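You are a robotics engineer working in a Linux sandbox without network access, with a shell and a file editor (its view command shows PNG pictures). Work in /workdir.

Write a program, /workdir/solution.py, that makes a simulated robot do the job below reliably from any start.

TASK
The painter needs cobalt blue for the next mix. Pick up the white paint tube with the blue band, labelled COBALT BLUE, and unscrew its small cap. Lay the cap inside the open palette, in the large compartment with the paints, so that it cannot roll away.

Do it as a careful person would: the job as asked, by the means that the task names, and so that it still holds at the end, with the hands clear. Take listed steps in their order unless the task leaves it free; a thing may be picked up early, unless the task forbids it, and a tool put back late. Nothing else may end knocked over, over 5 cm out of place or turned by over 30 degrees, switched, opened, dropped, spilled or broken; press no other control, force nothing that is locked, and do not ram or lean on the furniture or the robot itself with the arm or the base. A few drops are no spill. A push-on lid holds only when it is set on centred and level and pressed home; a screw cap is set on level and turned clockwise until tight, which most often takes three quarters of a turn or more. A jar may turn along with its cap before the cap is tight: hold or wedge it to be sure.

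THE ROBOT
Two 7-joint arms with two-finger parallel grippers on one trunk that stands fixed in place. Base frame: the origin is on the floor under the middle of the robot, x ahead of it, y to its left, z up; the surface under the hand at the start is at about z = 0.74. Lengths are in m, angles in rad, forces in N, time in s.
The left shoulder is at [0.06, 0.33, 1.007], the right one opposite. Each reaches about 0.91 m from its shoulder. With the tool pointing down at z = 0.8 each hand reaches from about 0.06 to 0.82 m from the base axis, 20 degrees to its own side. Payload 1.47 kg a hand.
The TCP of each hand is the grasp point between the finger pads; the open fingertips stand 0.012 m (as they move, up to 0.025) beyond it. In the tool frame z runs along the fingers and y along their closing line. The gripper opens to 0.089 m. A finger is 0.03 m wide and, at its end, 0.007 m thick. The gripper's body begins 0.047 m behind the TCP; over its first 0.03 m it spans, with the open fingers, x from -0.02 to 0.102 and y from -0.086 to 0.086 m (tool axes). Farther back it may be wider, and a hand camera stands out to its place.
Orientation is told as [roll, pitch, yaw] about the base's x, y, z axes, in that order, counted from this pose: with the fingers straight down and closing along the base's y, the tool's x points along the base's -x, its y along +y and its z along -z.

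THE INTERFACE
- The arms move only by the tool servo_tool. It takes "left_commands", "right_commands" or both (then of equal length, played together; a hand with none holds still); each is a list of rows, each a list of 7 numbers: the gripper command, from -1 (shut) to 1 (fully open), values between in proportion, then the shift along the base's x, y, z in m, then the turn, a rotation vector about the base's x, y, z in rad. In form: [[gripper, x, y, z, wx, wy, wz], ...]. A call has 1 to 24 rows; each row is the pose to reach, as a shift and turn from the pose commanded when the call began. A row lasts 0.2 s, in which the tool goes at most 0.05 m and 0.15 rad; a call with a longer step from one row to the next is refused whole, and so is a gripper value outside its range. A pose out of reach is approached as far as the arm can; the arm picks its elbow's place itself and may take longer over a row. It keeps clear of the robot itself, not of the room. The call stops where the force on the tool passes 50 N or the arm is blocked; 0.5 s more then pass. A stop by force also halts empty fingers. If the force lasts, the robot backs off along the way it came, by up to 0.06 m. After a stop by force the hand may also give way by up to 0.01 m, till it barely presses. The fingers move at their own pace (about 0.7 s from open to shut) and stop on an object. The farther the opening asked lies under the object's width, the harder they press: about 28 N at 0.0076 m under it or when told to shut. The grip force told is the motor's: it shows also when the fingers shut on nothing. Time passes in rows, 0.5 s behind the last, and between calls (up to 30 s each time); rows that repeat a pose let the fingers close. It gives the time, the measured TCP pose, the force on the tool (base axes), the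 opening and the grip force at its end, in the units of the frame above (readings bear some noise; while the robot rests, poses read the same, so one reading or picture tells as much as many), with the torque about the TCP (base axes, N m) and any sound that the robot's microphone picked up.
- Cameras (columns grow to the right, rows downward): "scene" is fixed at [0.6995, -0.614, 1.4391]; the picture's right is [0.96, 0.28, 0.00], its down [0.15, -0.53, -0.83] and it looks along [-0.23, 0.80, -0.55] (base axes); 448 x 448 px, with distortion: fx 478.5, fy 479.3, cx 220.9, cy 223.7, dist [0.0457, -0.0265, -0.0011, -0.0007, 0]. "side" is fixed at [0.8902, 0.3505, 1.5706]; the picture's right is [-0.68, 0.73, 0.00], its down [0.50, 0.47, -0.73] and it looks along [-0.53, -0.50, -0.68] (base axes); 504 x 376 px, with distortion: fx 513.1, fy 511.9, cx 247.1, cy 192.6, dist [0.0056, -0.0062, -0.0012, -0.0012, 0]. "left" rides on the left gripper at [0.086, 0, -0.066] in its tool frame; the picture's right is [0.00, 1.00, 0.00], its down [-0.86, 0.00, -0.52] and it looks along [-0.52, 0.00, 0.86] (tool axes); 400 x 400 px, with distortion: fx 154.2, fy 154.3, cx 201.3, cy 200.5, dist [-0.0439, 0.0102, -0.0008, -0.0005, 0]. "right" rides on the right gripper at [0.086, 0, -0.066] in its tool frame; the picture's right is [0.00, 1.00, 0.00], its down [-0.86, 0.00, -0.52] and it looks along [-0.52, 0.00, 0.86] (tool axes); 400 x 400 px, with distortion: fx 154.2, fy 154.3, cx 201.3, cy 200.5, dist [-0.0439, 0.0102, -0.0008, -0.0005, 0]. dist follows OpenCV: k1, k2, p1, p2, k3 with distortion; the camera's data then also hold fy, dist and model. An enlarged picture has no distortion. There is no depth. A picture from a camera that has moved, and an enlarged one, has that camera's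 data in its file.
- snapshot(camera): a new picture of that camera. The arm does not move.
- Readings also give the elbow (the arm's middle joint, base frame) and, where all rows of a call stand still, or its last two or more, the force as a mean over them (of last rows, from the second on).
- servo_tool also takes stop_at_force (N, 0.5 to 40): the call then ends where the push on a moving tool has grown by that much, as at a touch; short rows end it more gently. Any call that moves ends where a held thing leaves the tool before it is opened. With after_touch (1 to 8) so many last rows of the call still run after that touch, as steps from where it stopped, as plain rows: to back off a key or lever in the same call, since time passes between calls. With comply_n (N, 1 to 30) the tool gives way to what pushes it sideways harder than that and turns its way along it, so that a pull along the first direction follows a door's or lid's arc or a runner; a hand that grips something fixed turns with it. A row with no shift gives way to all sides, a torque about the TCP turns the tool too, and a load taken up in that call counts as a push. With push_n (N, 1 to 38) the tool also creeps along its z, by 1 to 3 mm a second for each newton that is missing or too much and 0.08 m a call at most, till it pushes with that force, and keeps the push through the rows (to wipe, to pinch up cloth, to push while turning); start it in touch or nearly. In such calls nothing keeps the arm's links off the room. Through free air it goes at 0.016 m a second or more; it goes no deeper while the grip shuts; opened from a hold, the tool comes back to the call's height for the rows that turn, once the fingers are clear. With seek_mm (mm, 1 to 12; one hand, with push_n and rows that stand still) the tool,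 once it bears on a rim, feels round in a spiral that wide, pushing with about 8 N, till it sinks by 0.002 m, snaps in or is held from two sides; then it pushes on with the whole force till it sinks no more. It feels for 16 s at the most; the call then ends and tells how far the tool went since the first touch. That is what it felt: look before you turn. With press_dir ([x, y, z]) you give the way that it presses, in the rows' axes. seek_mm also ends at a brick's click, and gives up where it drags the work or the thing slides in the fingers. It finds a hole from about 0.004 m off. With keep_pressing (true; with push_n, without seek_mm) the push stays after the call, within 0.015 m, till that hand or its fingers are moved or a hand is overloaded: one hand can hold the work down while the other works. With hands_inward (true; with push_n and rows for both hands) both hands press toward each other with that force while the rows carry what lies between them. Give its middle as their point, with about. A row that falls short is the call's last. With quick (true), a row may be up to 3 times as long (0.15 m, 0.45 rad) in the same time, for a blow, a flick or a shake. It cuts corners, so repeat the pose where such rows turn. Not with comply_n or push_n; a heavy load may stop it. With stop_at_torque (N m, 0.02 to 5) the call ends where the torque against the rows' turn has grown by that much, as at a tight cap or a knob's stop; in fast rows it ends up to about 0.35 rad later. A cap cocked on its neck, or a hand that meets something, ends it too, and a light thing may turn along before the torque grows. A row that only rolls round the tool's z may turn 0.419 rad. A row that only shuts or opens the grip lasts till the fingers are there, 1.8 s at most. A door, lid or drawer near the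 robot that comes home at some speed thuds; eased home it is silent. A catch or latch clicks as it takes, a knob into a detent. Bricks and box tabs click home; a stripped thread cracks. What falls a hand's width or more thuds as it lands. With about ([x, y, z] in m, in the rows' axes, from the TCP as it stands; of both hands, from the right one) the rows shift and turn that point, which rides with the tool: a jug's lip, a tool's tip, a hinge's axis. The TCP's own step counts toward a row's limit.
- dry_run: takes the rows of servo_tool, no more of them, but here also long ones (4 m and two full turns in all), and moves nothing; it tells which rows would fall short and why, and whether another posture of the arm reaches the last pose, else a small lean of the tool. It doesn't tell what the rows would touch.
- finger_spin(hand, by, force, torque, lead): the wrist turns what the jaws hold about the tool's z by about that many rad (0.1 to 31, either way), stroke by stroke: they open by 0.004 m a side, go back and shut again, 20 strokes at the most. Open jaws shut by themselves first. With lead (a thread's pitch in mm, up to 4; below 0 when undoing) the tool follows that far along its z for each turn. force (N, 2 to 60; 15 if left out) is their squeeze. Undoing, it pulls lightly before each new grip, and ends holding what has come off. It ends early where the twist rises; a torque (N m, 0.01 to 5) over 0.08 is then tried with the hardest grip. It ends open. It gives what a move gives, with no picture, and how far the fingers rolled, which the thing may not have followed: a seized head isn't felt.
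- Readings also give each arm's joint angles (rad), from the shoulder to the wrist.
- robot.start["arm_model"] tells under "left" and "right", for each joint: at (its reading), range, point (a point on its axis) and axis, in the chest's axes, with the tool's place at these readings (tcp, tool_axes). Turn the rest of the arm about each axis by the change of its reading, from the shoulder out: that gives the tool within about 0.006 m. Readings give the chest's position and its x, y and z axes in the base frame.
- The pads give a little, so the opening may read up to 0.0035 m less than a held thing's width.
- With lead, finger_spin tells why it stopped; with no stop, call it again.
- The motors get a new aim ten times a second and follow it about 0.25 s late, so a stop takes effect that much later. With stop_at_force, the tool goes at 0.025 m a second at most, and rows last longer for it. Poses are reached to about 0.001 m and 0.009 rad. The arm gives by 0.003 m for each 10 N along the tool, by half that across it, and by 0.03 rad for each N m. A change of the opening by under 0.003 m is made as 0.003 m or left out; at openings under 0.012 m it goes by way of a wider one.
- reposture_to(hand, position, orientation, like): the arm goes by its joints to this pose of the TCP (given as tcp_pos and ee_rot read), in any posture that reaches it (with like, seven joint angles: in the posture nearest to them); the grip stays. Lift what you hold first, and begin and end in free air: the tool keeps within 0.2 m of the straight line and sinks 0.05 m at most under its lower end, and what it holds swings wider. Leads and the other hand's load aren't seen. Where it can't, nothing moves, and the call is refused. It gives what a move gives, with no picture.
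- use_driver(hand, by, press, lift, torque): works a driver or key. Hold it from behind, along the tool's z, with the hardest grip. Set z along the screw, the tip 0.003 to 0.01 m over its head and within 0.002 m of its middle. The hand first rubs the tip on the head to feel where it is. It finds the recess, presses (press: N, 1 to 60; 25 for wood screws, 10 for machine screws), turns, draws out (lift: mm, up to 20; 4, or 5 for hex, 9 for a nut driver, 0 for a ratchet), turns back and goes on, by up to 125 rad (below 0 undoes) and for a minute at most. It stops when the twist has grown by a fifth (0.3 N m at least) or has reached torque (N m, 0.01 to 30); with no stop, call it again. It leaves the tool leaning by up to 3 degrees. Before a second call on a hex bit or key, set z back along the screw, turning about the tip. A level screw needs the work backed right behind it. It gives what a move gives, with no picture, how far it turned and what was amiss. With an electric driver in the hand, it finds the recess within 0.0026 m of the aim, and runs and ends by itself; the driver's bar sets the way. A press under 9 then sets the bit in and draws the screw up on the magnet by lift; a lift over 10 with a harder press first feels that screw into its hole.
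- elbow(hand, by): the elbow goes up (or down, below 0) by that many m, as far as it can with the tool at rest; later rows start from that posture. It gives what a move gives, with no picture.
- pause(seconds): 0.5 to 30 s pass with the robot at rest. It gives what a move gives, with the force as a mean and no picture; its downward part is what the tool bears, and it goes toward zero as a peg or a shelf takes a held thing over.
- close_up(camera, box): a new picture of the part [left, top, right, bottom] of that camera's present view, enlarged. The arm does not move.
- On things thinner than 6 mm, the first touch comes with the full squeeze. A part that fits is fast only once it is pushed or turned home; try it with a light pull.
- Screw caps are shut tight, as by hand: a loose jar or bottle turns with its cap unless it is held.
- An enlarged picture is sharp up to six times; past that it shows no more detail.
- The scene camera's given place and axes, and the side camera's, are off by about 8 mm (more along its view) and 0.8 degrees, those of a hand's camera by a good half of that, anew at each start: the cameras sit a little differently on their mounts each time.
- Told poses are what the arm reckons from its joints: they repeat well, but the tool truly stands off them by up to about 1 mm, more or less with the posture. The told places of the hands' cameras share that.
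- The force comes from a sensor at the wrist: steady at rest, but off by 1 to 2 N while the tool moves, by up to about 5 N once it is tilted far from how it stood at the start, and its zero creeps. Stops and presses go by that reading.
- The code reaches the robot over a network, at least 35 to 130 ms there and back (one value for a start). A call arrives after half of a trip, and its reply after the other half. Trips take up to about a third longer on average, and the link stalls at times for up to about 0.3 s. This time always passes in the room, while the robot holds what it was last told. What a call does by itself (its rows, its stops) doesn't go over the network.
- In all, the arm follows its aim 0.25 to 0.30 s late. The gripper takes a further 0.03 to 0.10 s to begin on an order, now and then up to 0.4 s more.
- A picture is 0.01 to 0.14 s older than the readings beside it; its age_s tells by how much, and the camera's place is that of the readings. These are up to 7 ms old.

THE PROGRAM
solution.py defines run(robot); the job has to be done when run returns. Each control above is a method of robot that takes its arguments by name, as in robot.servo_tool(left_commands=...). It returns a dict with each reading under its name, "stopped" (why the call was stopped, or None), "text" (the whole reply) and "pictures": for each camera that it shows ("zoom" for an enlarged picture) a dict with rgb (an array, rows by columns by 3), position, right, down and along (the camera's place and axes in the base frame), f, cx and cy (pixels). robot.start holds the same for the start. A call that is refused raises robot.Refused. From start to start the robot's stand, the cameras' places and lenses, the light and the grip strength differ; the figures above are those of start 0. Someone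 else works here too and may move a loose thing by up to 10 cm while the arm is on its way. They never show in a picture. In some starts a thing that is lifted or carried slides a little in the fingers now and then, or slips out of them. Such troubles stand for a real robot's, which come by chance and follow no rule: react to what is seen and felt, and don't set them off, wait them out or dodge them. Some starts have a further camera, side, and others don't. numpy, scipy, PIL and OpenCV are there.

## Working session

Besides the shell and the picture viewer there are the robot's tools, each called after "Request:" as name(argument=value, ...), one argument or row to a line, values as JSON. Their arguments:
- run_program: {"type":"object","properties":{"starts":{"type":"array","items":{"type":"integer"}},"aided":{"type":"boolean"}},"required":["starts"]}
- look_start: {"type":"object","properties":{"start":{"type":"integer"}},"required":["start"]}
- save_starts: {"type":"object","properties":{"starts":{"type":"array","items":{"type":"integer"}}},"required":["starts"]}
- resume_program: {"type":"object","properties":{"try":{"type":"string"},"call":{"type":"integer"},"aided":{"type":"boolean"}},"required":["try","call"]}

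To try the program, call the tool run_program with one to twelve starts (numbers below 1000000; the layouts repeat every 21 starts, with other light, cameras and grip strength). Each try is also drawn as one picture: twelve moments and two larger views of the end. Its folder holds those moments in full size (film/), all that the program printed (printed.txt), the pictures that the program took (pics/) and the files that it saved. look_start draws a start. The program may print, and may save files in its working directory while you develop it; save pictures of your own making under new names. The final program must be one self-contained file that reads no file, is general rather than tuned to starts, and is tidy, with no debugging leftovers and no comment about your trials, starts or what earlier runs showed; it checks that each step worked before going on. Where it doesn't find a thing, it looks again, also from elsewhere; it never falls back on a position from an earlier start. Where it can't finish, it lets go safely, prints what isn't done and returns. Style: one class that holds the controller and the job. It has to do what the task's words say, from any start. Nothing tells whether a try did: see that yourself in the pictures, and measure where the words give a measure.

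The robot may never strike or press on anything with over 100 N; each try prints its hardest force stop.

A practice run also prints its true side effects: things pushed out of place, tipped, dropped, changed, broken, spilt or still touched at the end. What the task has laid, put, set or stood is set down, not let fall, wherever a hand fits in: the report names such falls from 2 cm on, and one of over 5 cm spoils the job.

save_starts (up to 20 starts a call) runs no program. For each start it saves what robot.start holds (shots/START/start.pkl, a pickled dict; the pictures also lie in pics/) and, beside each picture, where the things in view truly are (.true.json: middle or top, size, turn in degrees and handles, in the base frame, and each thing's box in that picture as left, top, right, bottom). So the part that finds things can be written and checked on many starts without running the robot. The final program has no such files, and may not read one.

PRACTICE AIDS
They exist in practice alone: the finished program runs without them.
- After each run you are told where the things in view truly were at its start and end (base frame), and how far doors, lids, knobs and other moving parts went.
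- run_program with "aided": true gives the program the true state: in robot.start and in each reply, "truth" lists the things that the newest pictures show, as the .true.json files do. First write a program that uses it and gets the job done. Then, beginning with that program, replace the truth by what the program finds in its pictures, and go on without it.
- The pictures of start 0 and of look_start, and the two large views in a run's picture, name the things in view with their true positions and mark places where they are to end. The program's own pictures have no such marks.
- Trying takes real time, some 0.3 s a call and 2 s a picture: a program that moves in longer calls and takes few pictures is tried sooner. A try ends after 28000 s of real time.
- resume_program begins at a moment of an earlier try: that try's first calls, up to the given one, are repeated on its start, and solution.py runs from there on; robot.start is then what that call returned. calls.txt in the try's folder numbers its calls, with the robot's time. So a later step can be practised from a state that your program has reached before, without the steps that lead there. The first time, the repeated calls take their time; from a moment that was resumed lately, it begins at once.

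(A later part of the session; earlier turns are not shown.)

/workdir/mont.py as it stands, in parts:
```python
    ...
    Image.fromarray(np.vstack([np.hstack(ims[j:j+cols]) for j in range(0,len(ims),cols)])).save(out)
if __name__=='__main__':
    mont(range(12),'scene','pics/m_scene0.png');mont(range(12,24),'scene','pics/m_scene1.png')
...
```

View /workdir/pics/m_scene0.png

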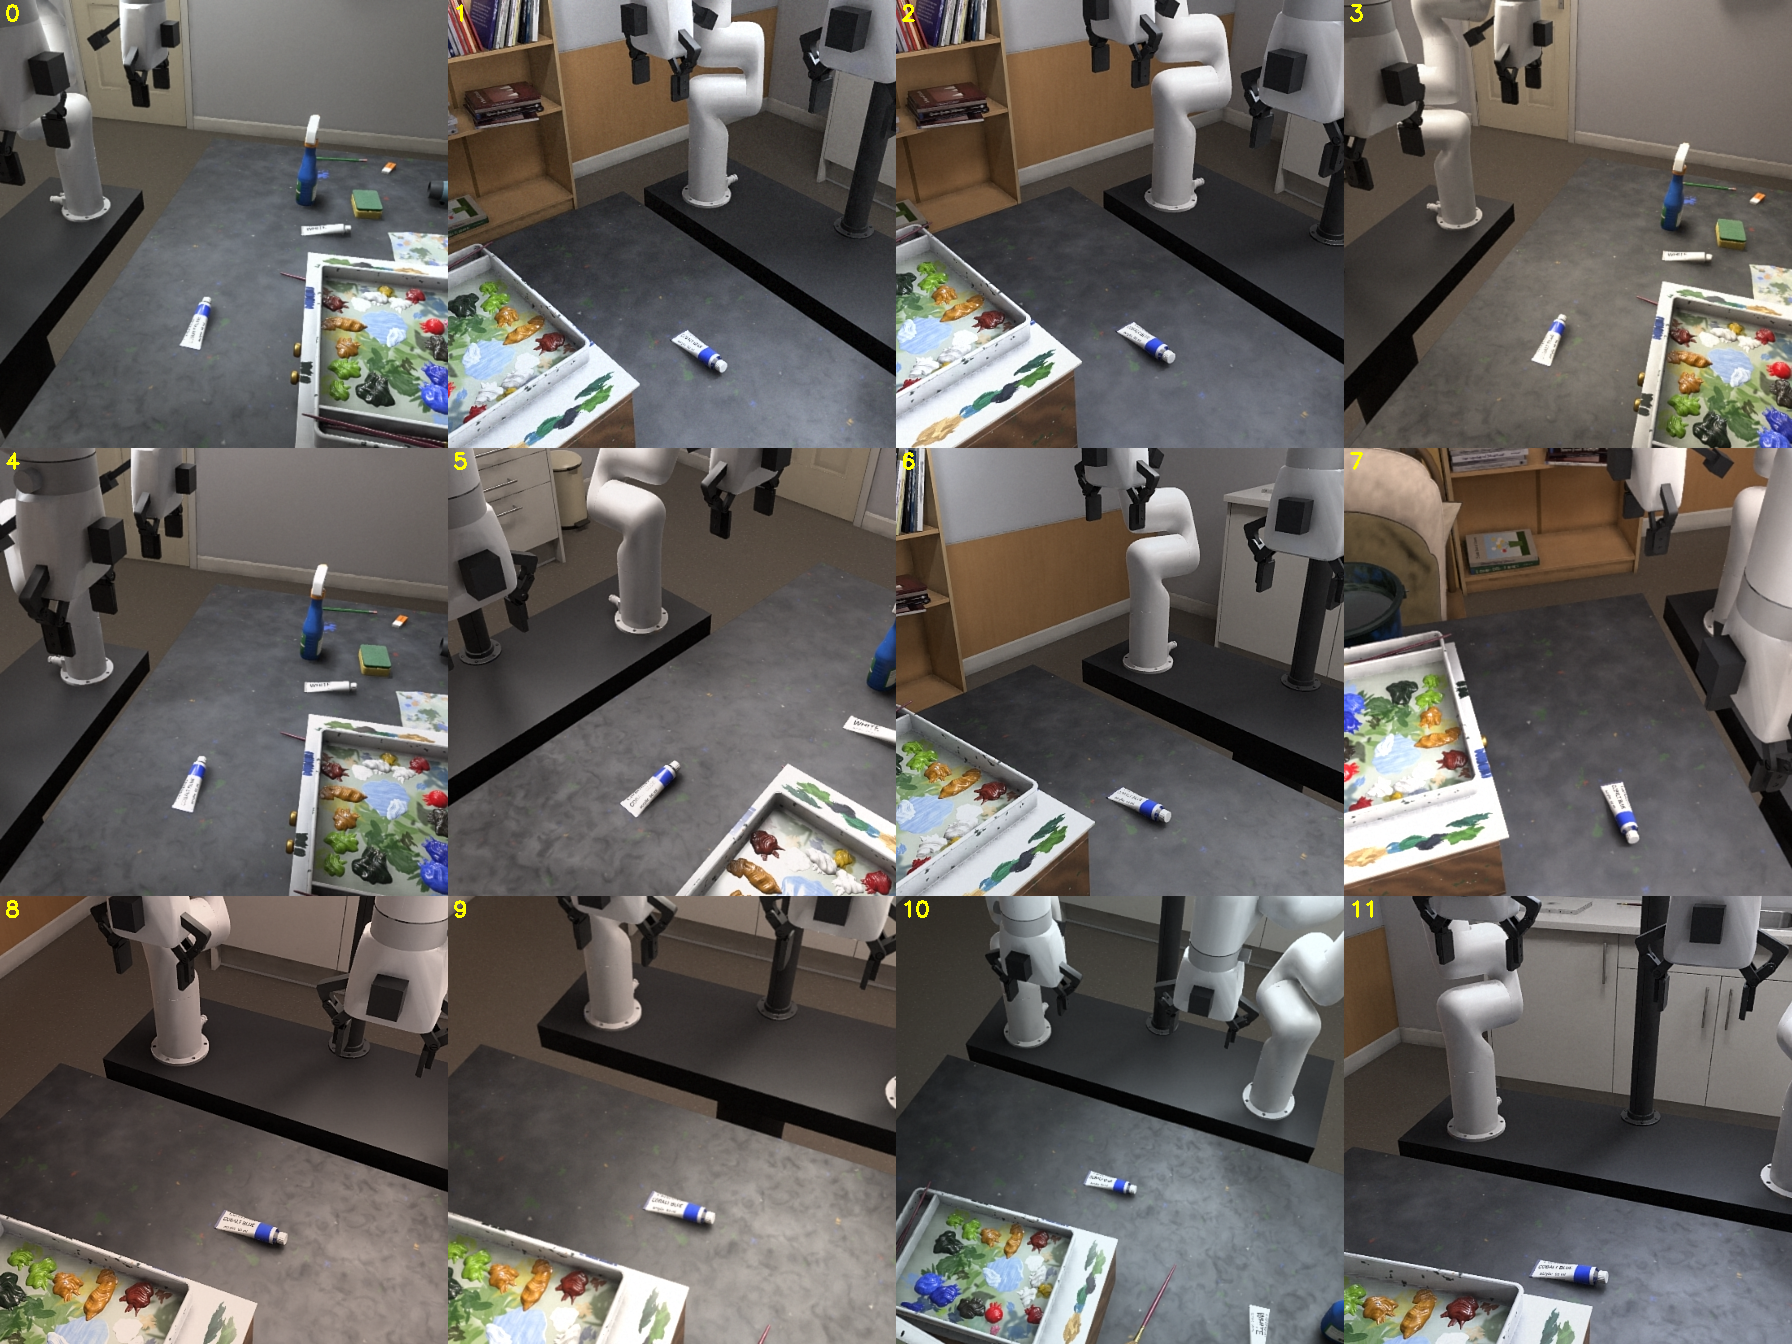

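View /workdir/pics/m_scene1.png

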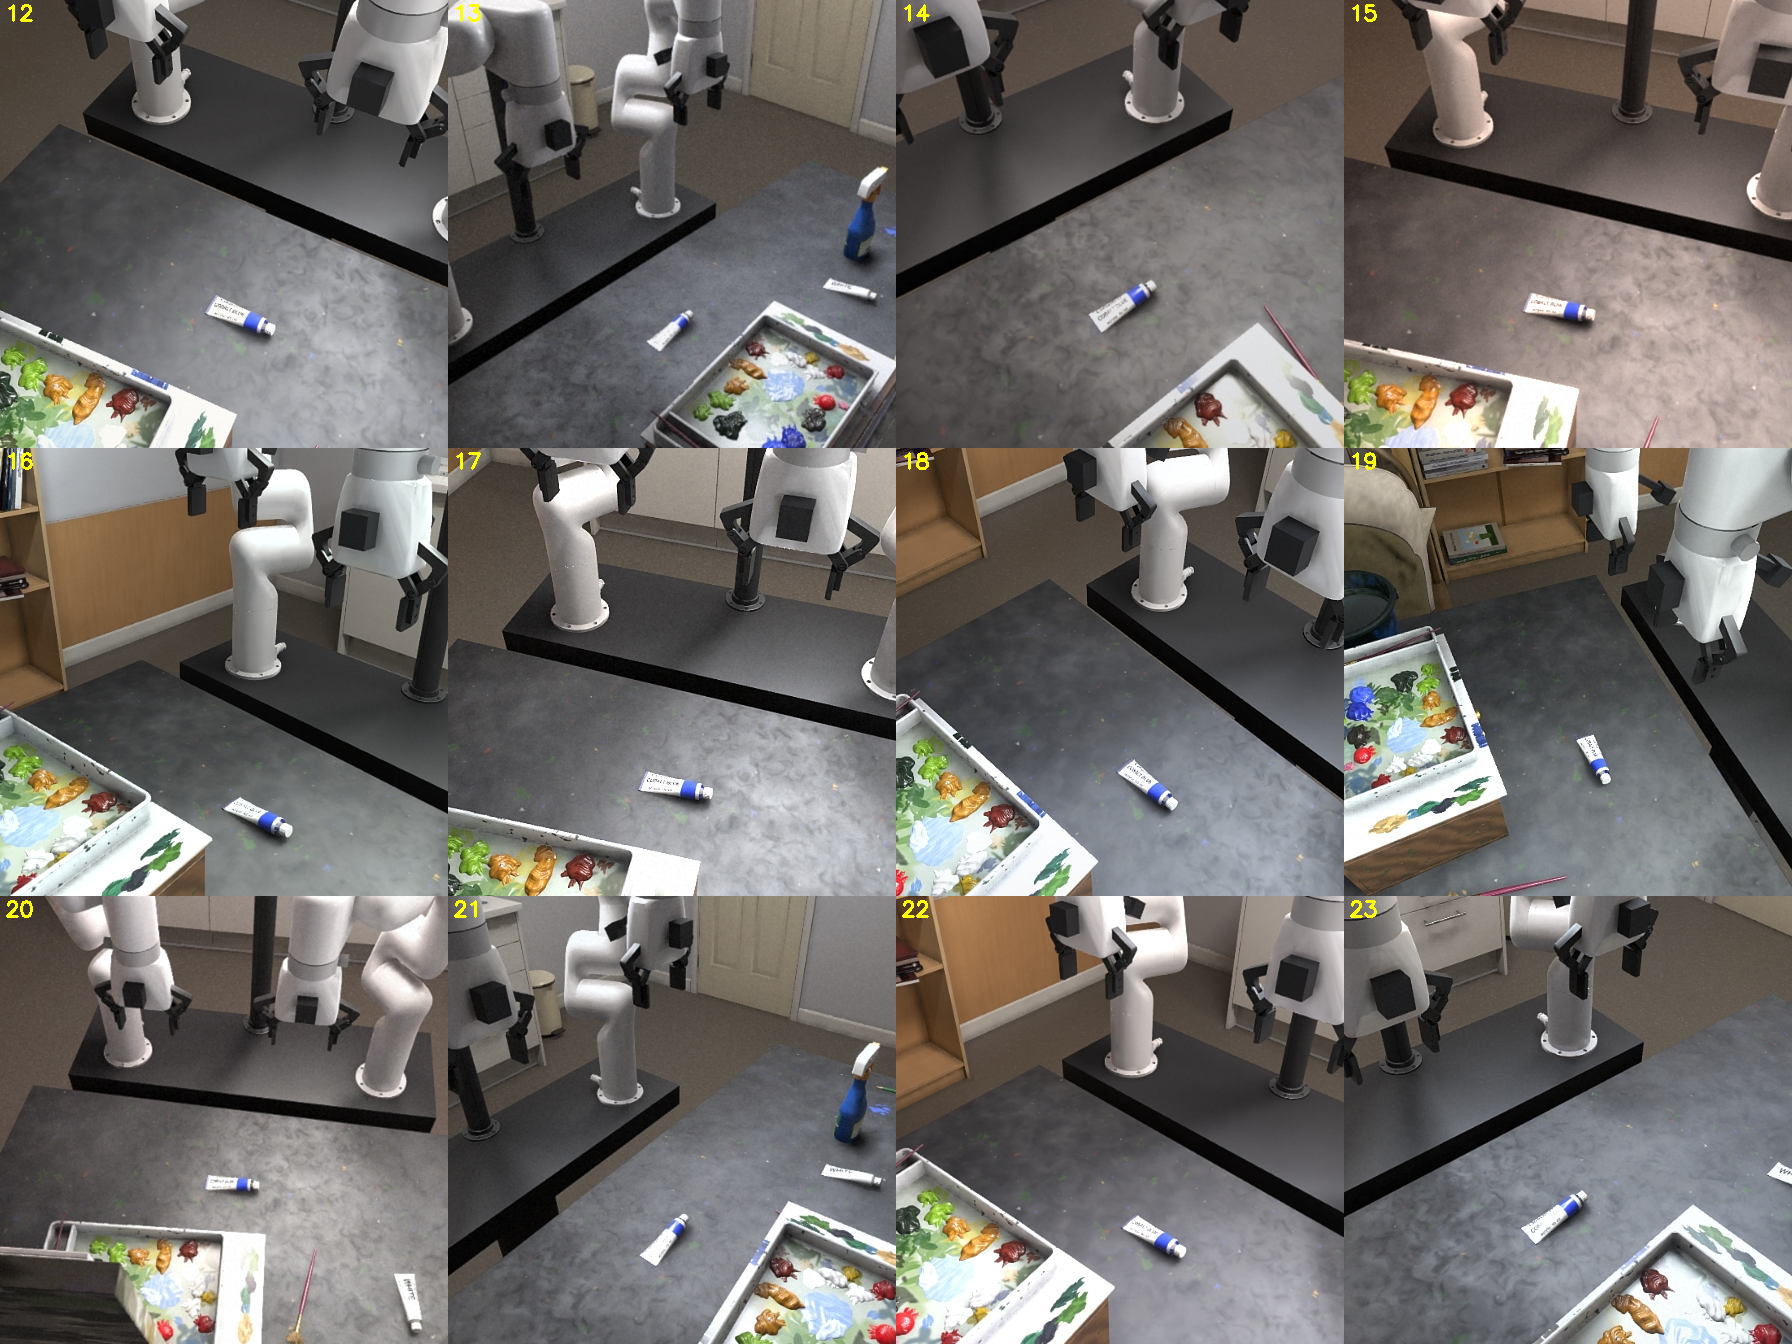

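View /workdir/pics/m_right0.png

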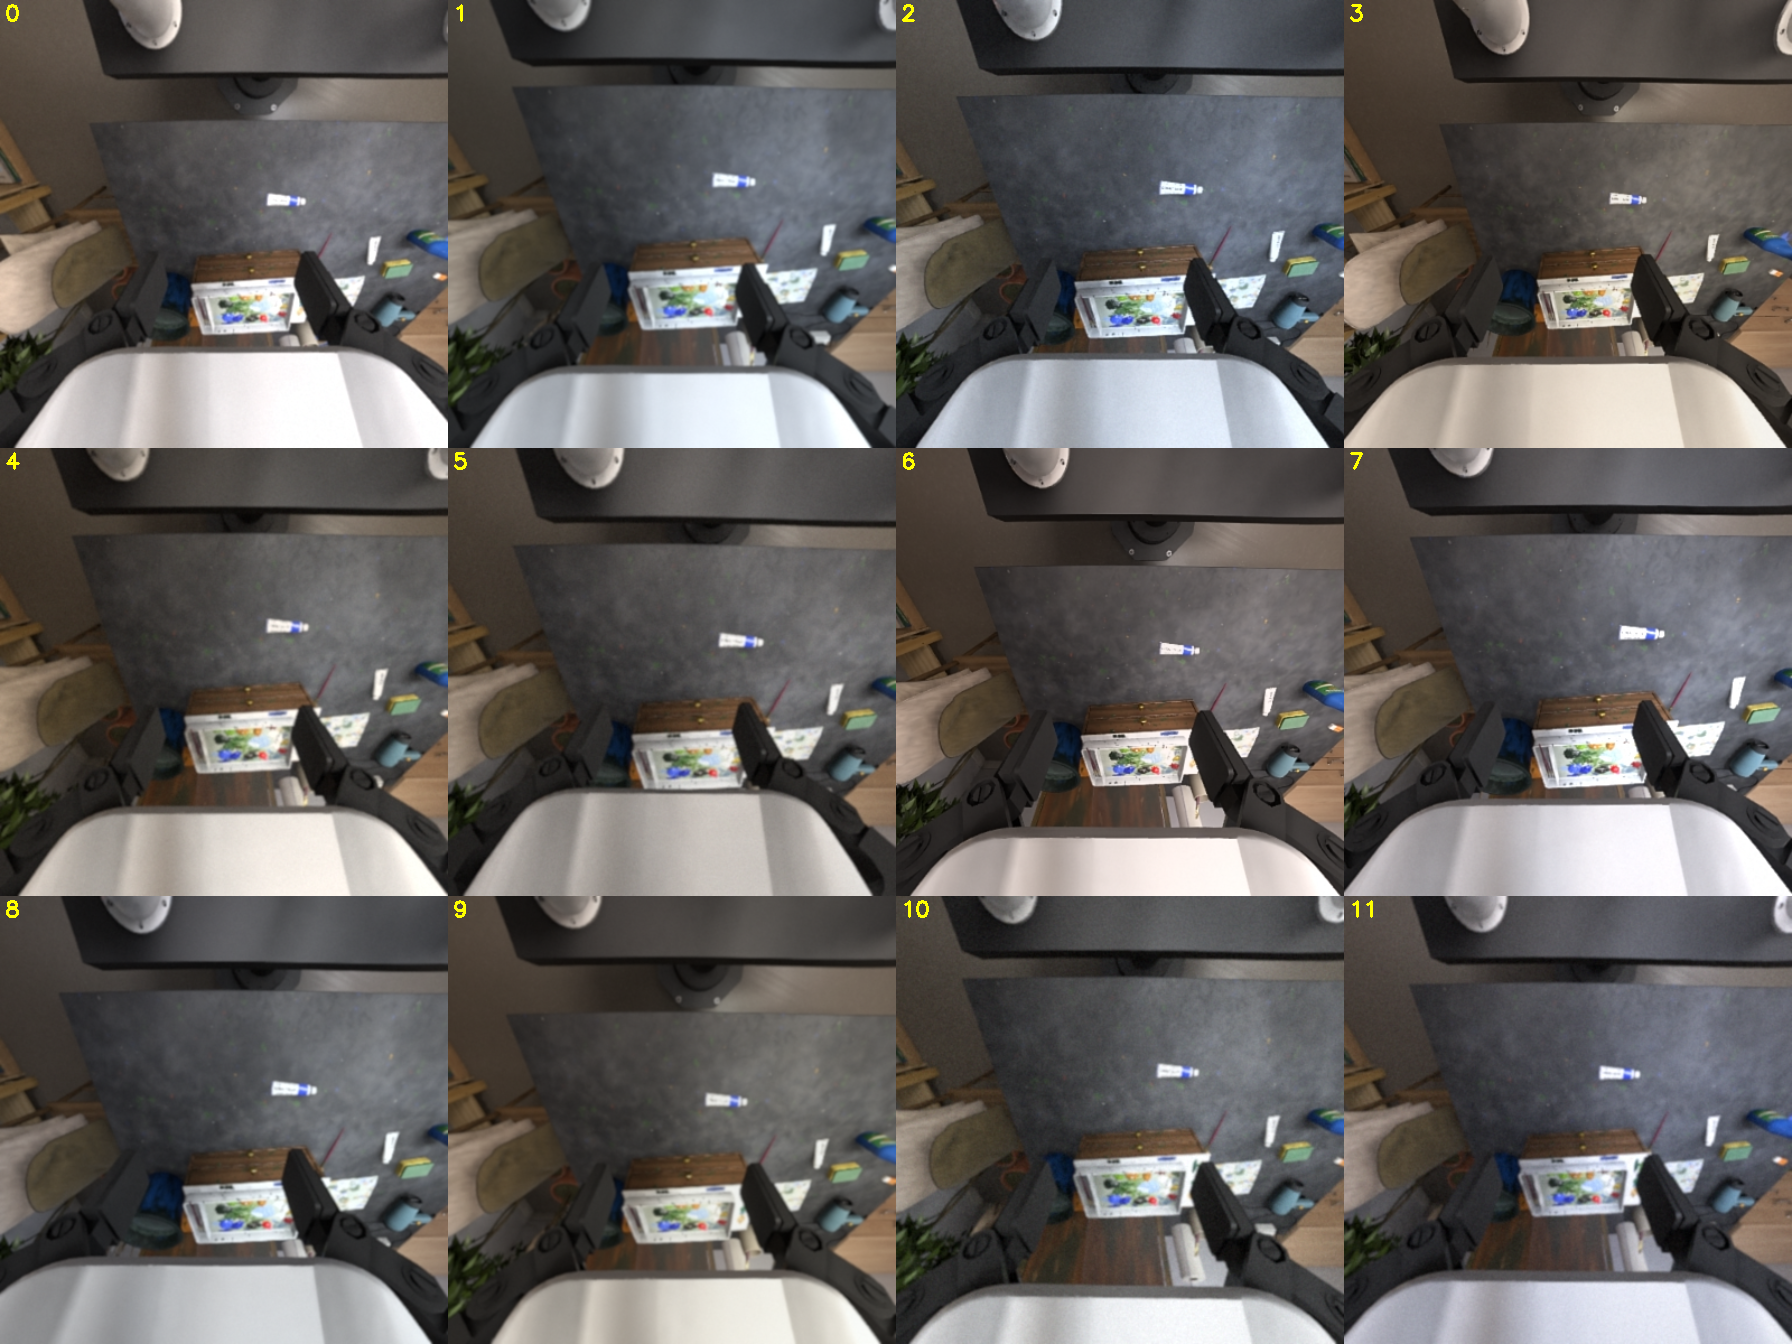

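```bash
cd /workdir; ls; cat > lib.py <<'E'
import numpy as np, cv2, pickle
from scipy.spatial.transform import Rotation as Rot
R0=np.diag([-1.,1.,-1.])
class Base:
    def __init__(s,robot):
        s.r=robot; s.st=robot.start; s.grip={'left':1.,'right':1.}; s.n=0
    def pose(s,h):
        return np.array(s.st[h+'_tcp_pos']), Rot.from_euler('xyz',s.st[h+'_ee_rot']).as_matrix()@R0
    def move(s,h,p=None,R=None,g=None,v=0.04,w=0.13,**kw):
        if g is not None: s.grip[h]=g
        while True:
            p0,Rc=s.pose(h)
            d=np.zeros(3) if p is None else np.array(p)-p0
            rv=np.zeros(3) if R is None else Rot.from_matrix(R@Rc.T).as_rotvec()
            n=int(max(1,np.ceil(np.linalg.norm(d)/v),np.ceil(np.linalg.norm(rv)/w)))
            rows=[[s.grip[h],*(d*k/n),*(rv*k/n)] for k in range(1,min(n,24)+1)]
            s.st=s.r.servo_tool(**{h+'_commands':[[float(x) for x in r] for r in rows]},**kw)
            if n<=24 or s.st['stopped']: break
        print('move',h,s.st[h+'_tcp_pos'],s.st[h+'_ee_rot'],s.st[h+'_joint angles'],'F',s.st[h+'_contact_force'],'w',s.st[h+'_gripper_width'],s.st[h+'_finger_force'],s.st['stopped'])
        return s.st
    def save(s,name,rep):
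        pickle.dump({k:v for k,v in rep.items()},open(name+'.pkl','wb'))
def E(r,p,y): return Rot.from_euler('xyz',[r,p,y]).as_matrix()@R0
E
cat > body.py <<'E'
def run(robot):
    b=Base(robot)
    b.move('left',[0.35,0.3,1.15])
    print(b.st['text']); print(b.st.keys(), b.st['pictures'].keys())
    b.move('right',[0.48,0.0,0.88])
    r=robot.snapshot(camera='right'); b.save('t1',r); print(r['text'],r.keys())
    r=robot.close_up(camera='right',box=[140,120,280,260]); b.save('t1z',r); print(r['text'], {k:(v if k!='rgb' else v.shape) for k,v in r['pictures']['zoom'].items()})
    r=robot.close_up(camera='side',box=[215,275,295,355]); b.save('t2z',r)
    r=robot.close_up(camera='scene',box=[155,285,235,365]); b.save('t3z',r)
    b.move('right',[0.48,0.0,1.1])
    b.move('right',[0.70,-0.15,1.1])
    r=robot.snapshot(camera='right'); b.save('p1',r); print(r.get('truth'))
    r=robot.close_up(camera='right',box=[80,100,320,340]); b.save('p1z',r)
    b.move('right',[0.76,-0.10,1.1])
    r=robot.snapshot(camera='right'); b.save('p2',r); print(r.get('truth'))
    r=robot.close_up(camera='right',box=[60,80,300,320]); b.save('p2z',r)
E
cat lib.py body.py > solution.py
```

```text
mont.py
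pics
shots
start0
```

Request:
run_program(
  starts=[0],
  aided=true,
)

```text
start 0: the program ran to its end; ended at 10 s after 13 calls; force stops 0; side effects: none; picture: runs/003_start0/film.png
truly, at the start (base frame, m): paint tube middle [0.48, 0.004, 0.748], turned -180.0 degrees; tube cap middle [0.48, 0.059, 0.756], turned -180.0 degrees
truly, at the end (base frame, m): paint tube middle [0.48, 0.004, 0.748], turned -180.0 degrees; palette middle [0.812, -0.121, 0.909], turned -175.0 degrees; test board middle [0.805, -0.087, 0.89], turned -175.0 degrees; rigger brush middle [0.811, -0.257, 0.914], turned 5.0 degrees; round brush middle [0.822, -0.246, 0.901], turned 5.0 degrees; upper paint drawer middle [0.785, -0.091, 0.835], slid to 0.0 (shut 0.0, open 0.155); detail brush middle [0.819, -0.266, 0.901], turned 5.0 degrees; paint chest middle [0.817, -0.088, 0.814], turned -175.0 degrees; palette lid middle [0.992, -0.106, 1.005], turned to 109.0 degrees (shut 0.0, open 109.0); lower paint drawer middle [0.785, -0.091, 0.769], slid to 0.0 (shut 0.0, open 0.155); tube cap middle [0.48, 0.059, 0.756], turned -180.0 degrees; water mister trigger middle [0.62, 0.57, 0.92], turned to -0.0 degrees (shut 0.0, open 20.0)
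truly, parts that move: water mister trigger turns from 0 (shut) to 20 (open) degrees: -0 at the start, -0 to -0 on the way, -0 at the end; upper paint drawer slides from 0 (shut) to 155 (open) mm: 0 at the start, 0 to 0 on the way, 0 at the end; lower paint drawer slides from 0 (shut) to 155 (open) mm: 0 at the start, 0 to 0 on the way, 0 at the end; palette lid turns from 0 (shut) to 109 (open) degrees: 109 at the start, 109 to 109 on the way, 109 at the end
0.0], 'now': 0.0, 'shut_open': [0.0, 0.155]}, {'name': 'tube cap', 'centre': [0.48, 0.059, 0.756], 'size': [0.018, 0.018, 0.012], 'yaw': -180.0, 'tilt': 82, 'foot_top_z': [0.746, 0.765]}, {'name': 'water mister trigger', 'centre': [0.62, 0.57, 0.92], 'handles': [[0.62, 0.577, 0.915]], 'moves': 'turns', 'axis': [-1.0, 0.0, 0.0], 'pivot': [0.62, 0.566, 0.943], 'now': -0.0, 'shut_open': [0.0, 20.0]}]
move right [0.6526, -0.1188, 1.0998] [-0.002, -0.004, -0.002] [0.445, 0.867, -0.471, 0.384, 0.377, 1.92, -2.88] F [0.3, 0.0, -0.3] w 0.0889 0.1 None
[{'name': 'paint tube', 'centre': [0.48, 0.004, 0.748], 'size': [0.039, 0.026, 0.112], 'yaw': -180.0, 'tilt': 82, 'foot_top_z': [0.728, 0.769]}, {'name': 'palette', 'centre': [0.812, -0.121, 0.909], 'size': [0.214, 0.312, 0.033], 'yaw': -175.0, 'tilt': 0, 'foot_top_z': [0.892, 0.925]}, {'name': 'test board', 'centre': [0.805, -0.087, 0.89], 'size': [0.245, 0.385, 0.004], 'yaw': -175.0, 'tilt': 0, 'foot_top_z': [0.888, 0.892]}, {'name': 'rigger brush', 'centre': [0.811, -0.257, 0.914], 'size': [0.225, 0.007, 0.006], 'yaw': 5.0, 'tilt': 8, 'foot_top_z': [0.895, 0.933]}, {'name': 'round brush', 'centre': [0.822, -0.246, 0.901], 'size': [0.191, 0.009, 0.008], 'yaw': 5.0, 'tilt': 1, 'foot_top_z': [0.895, 0.907]}, {'name': 'upper paint drawer', 'centre': [0.785, -0.091, 0.835], 'handles':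 [[0.677, -0.1, 0.847]], 'moves': 'slides', 'axis': [-1.0, -0.08, 0.0], 'now': 0.0, 'shut_open': [0.0, 0.155]}, {'name': 'detail brush', 'centre': [0.819, -0.266, 0.901], 'size': [0.182, 0.007, 0.006], 'yaw': 5.0, 'tilt': 1, 'foot_top_z': [0.896, 0.905]}, {'name': 'paint chest', 'centre': [0.817, -0.088, 0.814], 'size': [0.244, 0.39, 0.149], 'yaw': -175.0, 'tilt': 0, 'foot_top_z': [0.74, 0.888]}, {'name': 'palette lid', 'centre': [0.992, -0.106, 1.005], 'handles': [[1.026, -0.103, 1.118]], 'moves': 'turns', 'axis': [-0.08, 1.0, 0.0], 'pivot': [0.924, -0.111, 0.905], 'now': 109.0, 'shut_open': [0.0, 109.0]}, {'name': 'lower paint drawer', 'centre': [0.785, -0.091, 0.769], 'handles': [[0.677, -0.1, 0.781]], 'moves': 'slides', 'axis': [-1.0, -0.08, 0.0], 'now': 0.0, 'shut_open': [0.0, 0.155]}, {'name': 'tube cap', 'centre': [0.48, 0.059, 0.756], 'size': [0.018, 0.018, 0.012], 'yaw': -180.0, 'tilt': 82, 'foot_top_z': [0.746, 0.765]}, {'name': 'water mister trigger', 'centre': [0.62, 0.57, 0.92], 'handles': [[0.62, 0.577, 0.915]], 'moves': 'turns', 'axis': [-1.0, 0.0, 0.0], 'pivot': [0.62, 0.566, 0.943], 'now': -0.0, 'shut_open': [0.0, 20.0]}]
```

```bash
cd /workdir; ls -R runs/003_start0; cut -c1-600 runs/003_start0/printed.txt; cat runs/003_start0/calls.txt | cut -c1-200
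```

```text
runs/003_start0:
calls.txt
film
film.png
p1.pkl
p1z.pkl
p2.pkl
p2z.pkl
pics
printed.txt
solution.py
t1.pkl
t1z.pkl
t2z.pkl
t3z.pkl

runs/003_start0/film:
00_0s.png
01_0s.png
02_0s.png
03_6s.png
04_6s.png
05_6s.png
06_6s.png
07_6s.png
08_6s.png
09_10s.png
10_10s.png
11_10s.png

runs/003_start0/pics:
000_left.json
000_left.png
000_right.json
000_right.png
000_scene.json
000_scene.png
000_side.json
000_side.png
003_right.json
003_right.png
004_zoom.json
004_zoom.png
005_zoom.json
005_zoom.png
006_zoom.json
006_zoom.png
010_right.json
010_right.png
011_zoom.json
011_zoom.png
013_right.json
013_right.png
014_zoom.json
014_zoom.png
move left [0.3498, 0.3002, 1.1497] [0.0, 0.0, -0.002] [0.853, -0.682, -0.443, 2.025, -0.278, 1.742, -2.691] F [-0.1, -0.3, 0.1] w 0.0889 0.1 None
t: 1.4
left_tcp_pos: [0.3498, 0.3002, 1.1497]
left_ee_rot: [0.0, 0.0, -0.002]
left_contact_force: [-0.1, -0.3, 0.1]
left_ft_torque: [0.05, -0.01, 0.0]
left_gripper_width: 0.0889
left_finger_force: 0.1
left_joint angles: [0.853, -0.682, -0.443, 2.025, -0.278, 1.742, -2.691]
left_elbow: [-0.0199, 0.456, 1.2639]
right_tcp_pos: [0.3494, -0.1765, 1.1799]
right_ee_rot: [0.0, 0.0, 0.0]
right_contact_force: [-0.2, 0.1, -0.1]
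right_ft_torque: [-0.02, -0.03, 0.0]
right_gripper_width: 0.0889
right_finger_force: 0.2
right_joint angles: [1.166, -0.499, -0.443, 1.833, -0.211, 1.763, -2.412]
right_elbow: [0.0422, -0.429, 1.2868]
left joints allow a turn about the tool's z of: [1.571, -6.283]
chest position: [0.0001, -0.0001, 1.007]
chest axes: [[1.0, 0.0, 0.0], [0.0, 1.0, 0.0], [0.0, 0.0, 1.0]]
dict_keys(['stopped', 'text', 't', 'left_tcp_pos', 'left_ee_rot', 'left_contact_force', 'left_ft_torque', 'left_gripper_width', 'left_finger_force', 'left_joint angles', 'left_elbow', 'right_tcp_pos', 'right_ee_rot', 'right_contact_force', 'right_ft_torque', 'right_gripper_width', 'right_finger_force', 'right_joint angles', 'right_elbow', "left joints allow a turn about the tool's z of", 'chest position', 'chest axes', 'truth', 'pictures']) dict_keys([])
move right [0.4806, -0.0002, 0.8802] [-0.002, 0.002, -0.002] [1.161, 0.353, -0.546, 1.902, 0.222, 0.948, -2.628] F [0.2, 0.5, 0.2] w 0.0889 0.2 None
taken dict_keys(['stopped', 'text', 'taken', 'truth', 'pictures'])
2.80 times; it has an f, cx and cy of its own {'position': array([3.934e-01, 7.000e-04, 9.458e-01]), 'right': array([ 1.e-03,  1.e+00, -3.e-04]), 'down': array([ 8.558e-01, -7.000e-04,  5.173e-01]), 'along': array([ 5.173e-01, -8.000e-04, -8.558e-01]), 'f': 432.3, 'cx': 174.4, 'cy': 230.0, 'age_s': 0.037, 'rgb': (400, 400, 3)}
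move right [0.4794, 0.0009, 1.0988] [0.0, 0.0, 0.0] [1.162, 0.246, -0.595, 1.4, 0.138, 1.538, -2.566] F [-0.2, 0.2, -0.4] w 0.0889 0.2 None
move right [0.652, -0.1192, 1.1003] [-0.002, -0.002, 0.0] [0.442, 0.873, -0.475, 0.374, 0.38, 1.929, -2.88] F [0.1, 0.1, 0.0] w 0.0889 0.1 None
[{'name': 'paint tube', 'centre': [0.48, 0.004, 0.748], 'size': [0.039, 0.026, 0.112], 'yaw': -180.0, 'tilt': 82, 'foot_top_z': [0.728, 0.769]}, {'name': 'palette', 'centre': [0.812, -0.121, 0.909], 'size': [0.214, 0.312, 0.033], 'yaw': -175.0, 'tilt': 0, 'foot_top_z': [0.892, 0.925]}, {'name': 'test board', 'centre': [0.805, -0.087, 0.89], 'size': [0.245, 0.385, 0.004], 'yaw': -175.0, 'tilt': 0, 'foot_top_z': [0.888, 0.892]}, {'name': 'rigger brush', 'centre': [0.811, -0.257, 0.914], 'size': [0.225, 0.007, 0.006], 'yaw': 5.0, 'tilt': 8, 'foot_top_z': [0.895, 0.933]}, {'name': 'round brush', '
move right [0.6526, -0.1188, 1.0998] [-0.002, -0.004, -0.002] [0.445, 0.867, -0.471, 0.384, 0.377, 1.92, -2.88] F [0.3, 0.0, -0.3] w 0.0889 0.1 None
[{'name': 'paint tube', 'centre': [0.48, 0.004, 0.748], 'size': [0.039, 0.026, 0.112], 'yaw': -180.0, 'tilt': 82, 'foot_top_z': [0.728, 0.769]}, {'name': 'palette', 'centre': [0.812, -0.121, 0.909], 'size': [0.214, 0.312, 0.033], 'yaw': -175.0, 'tilt': 0, 'foot_top_z': [0.892, 0.925]}, {'name': 'test board', 'centre': [0.805, -0.087, 0.89], 'size': [0.245, 0.385, 0.004], 'yaw': -175.0, 'tilt': 0, 'foot_top_z': [0.888, 0.892]}, {'name': 'rigger brush', 'centre': [0.811, -0.257, 0.914], 'size': [0.225, 0.007, 0.006], 'yaw': 5.0, 'tilt': 8, 'foot_top_z': [0.895, 0.933]}, {'name': 'round brush', '
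1 1.4 s servo_tool
2 4.1 s servo_tool
3 4.2 s snapshot
4 4.3 s close_up
5 4.5 s close_up
6 4.6 s close_up
7 6.5 s servo_tool
8 8.7 s servo_tool
9 8.8 s snapshot
10 8.9 s close_up
11 9.8 s servo_tool
12 9.9 s snapshot
13 10.0 s close_up
```

View /workdir/runs/003_start0/film.png

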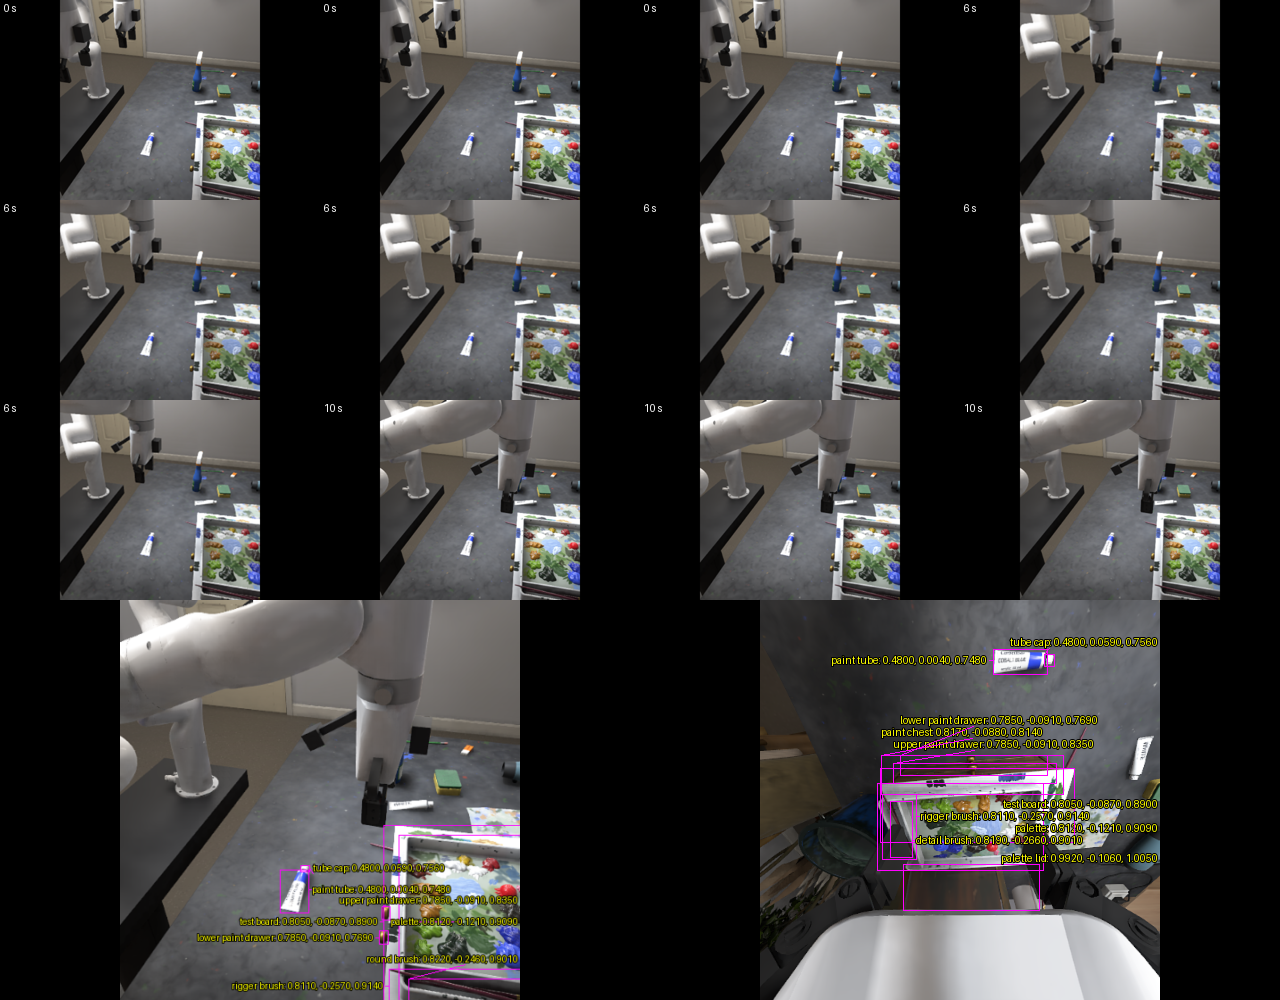

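```bash
cd /workdir; cat > m.py <<'E'
import sys,numpy as np,cv2
from PIL import Image
def m(files,out,cols=3,s=600):
    ims=[]
    for f in files:
        r=np.array(Image.open(f).convert('RGB'));k=s/max(r.shape[:2]);r=cv2.resize(r,None,fx=k,fy=k,interpolation=cv2.INTER_CUBIC)
        im=np.zeros((s,s,3),np.uint8);im[:min(s,r.shape[0]),:min(s,r.shape[1])]=r[:s,:s]
        cv2.putText(im,'/'.join(f.split('/')[-3:])[-34:],(5,16),0,0.5,(255,255,0),1);ims.append(im)
    while len(ims)%cols: ims.append(np.zeros((s,s,3),np.uint8))
    Image.fromarray(np.vstack([np.hstack(ims[j:j+cols]) for j in range(0,len(ims),cols)])).save(out)
if __name__=='__main__': m(sys.argv[3:],'pics/m.png',int(sys.argv[1]),int(sys.argv[2]))
E
cd runs/003_start0/pics; cd /workdir; python3 m.py 3 560 runs/003_start0/pics/{003_right,004_zoom,005_zoom,006_zoom,010_right,011_zoom}.png
```

```text
(no output)
```

View /workdir/pics/m.png

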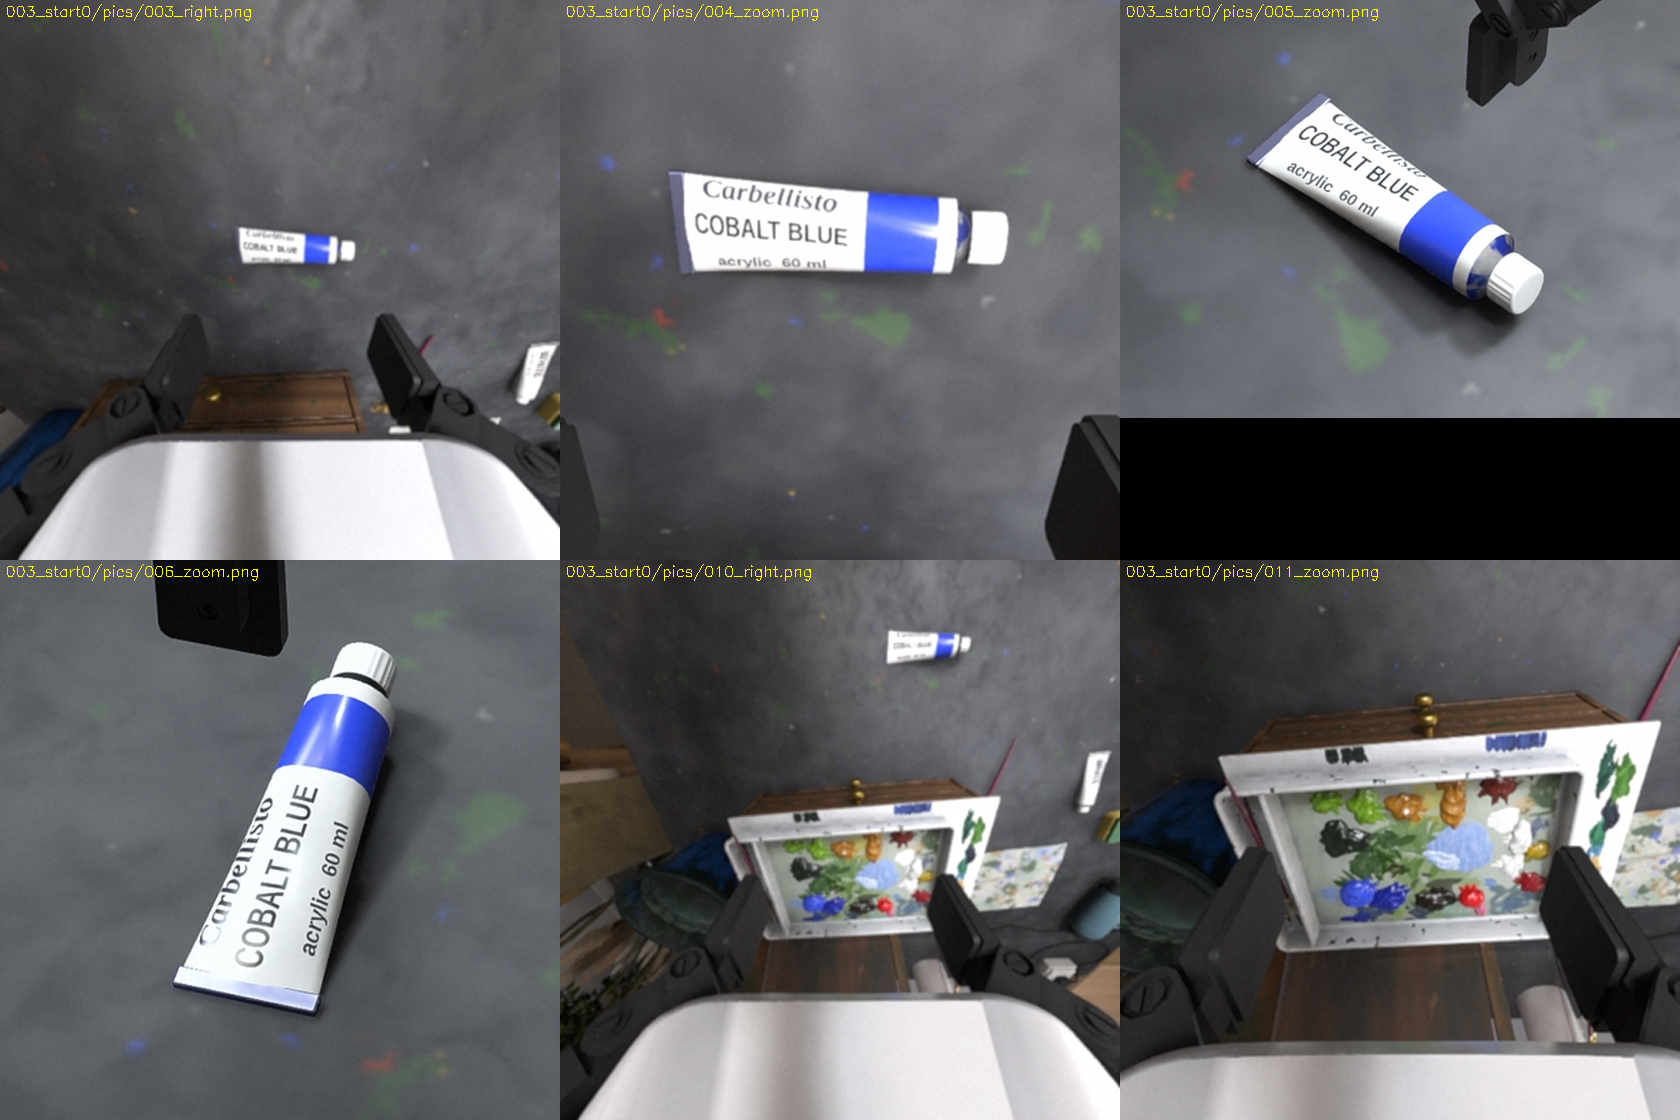

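```bash
cd /workdir; cat >> lib.py <<'E'
def tr(rep,names=('paint tube','tube cap')):
    d={t['name']:t for t in rep.get('truth',[])}
    for n in names:
        if n in d: print('   TRUE',n,d[n]['centre'],d[n].get('yaw'),d[n].get('tilt'))
    return d
def brief(rep):
    print('\n'.join(l for l in rep['text'].split('\n') if not any(k in l for k in ('chest','elbow'))))
E
cat > body.py <<'E'
def run(robot):
    b=Base(robot)
    T=tr(robot.start); c=np.array(T['paint tube']['centre'])
    b.move('left',[0.38,0.3,1.05])
    b.move('right',[c[0],c[1]+0.025,0.92])
    print(b.st["right joints allow a turn about the tool's z of"] if "right joints allow a turn about the tool's z of" in b.st else None)
    r=robot.dry_run(right_commands=[[1,0,0,0,0,0,1.57]]); print({k:v for k,v in r.items() if k!='truth'})
    r=robot.dry_run(right_commands=[[1,0,0,0,0,0,-2.3],[1,0,0,0,0,0,-4.71]]); print({k:v for k,v in r.items() if k!='truth'})
    b.move('right',None,E(0,0,-2.4),w=0.14)
    b.move('right',None,E(0,0,np.pi/2),w=0.14)
    b.move('right',[c[0],c[1]+0.028,0.82],E(0,0,np.pi/2),g=0.3)
    r=robot.snapshot(camera='right'); tr(r)
    b.move('right',[c[0],c[1]+0.028,0.767],E(0,0,np.pi/2),stop_at_force=6)
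    r=robot.snapshot(camera='right'); tr(r)
    for w in (0.036,0.032,0.029,0.026,0.023,0.020):
        b.move('right',g=2*w/0.089-1); tr(b.st)
    r=robot.snapshot(camera='right'); tr(r)
    robot.close_up(camera='scene',box=[135,255,255,375]);robot.close_up(camera='side',box=[195,255,315,375])
    b.move('right',[c[0],c[1]+0.028,0.84],v=0.02); r=robot.snapshot(camera='right'); tr(r)
    b.move('right',[0.45,0.0,0.85],Rot.from_euler('x',np.radians(37)).as_matrix()@E(0,0,np.pi/2),v=0.02,w=0.1); r=robot.snapshot(camera='right'); T=tr(r)
    cap=np.array(T['tube cap']['centre']); ax=np.array([0,1,1])/2**.5
    RL=Rot.from_euler('x',np.radians(-45)).as_matrix()@E(0,0,0)
    b.move('left',cap+ax*0.08,RL,g=0)
    brief(b.st)
    r=robot.snapshot(camera='left'); tr(r)
    r=robot.snapshot(camera='right'); tr(r)
    robot.snapshot(camera='scene');robot.snapshot(camera='side')
E
cat lib.py body.py > solution.py
```

```text
(no output)
```

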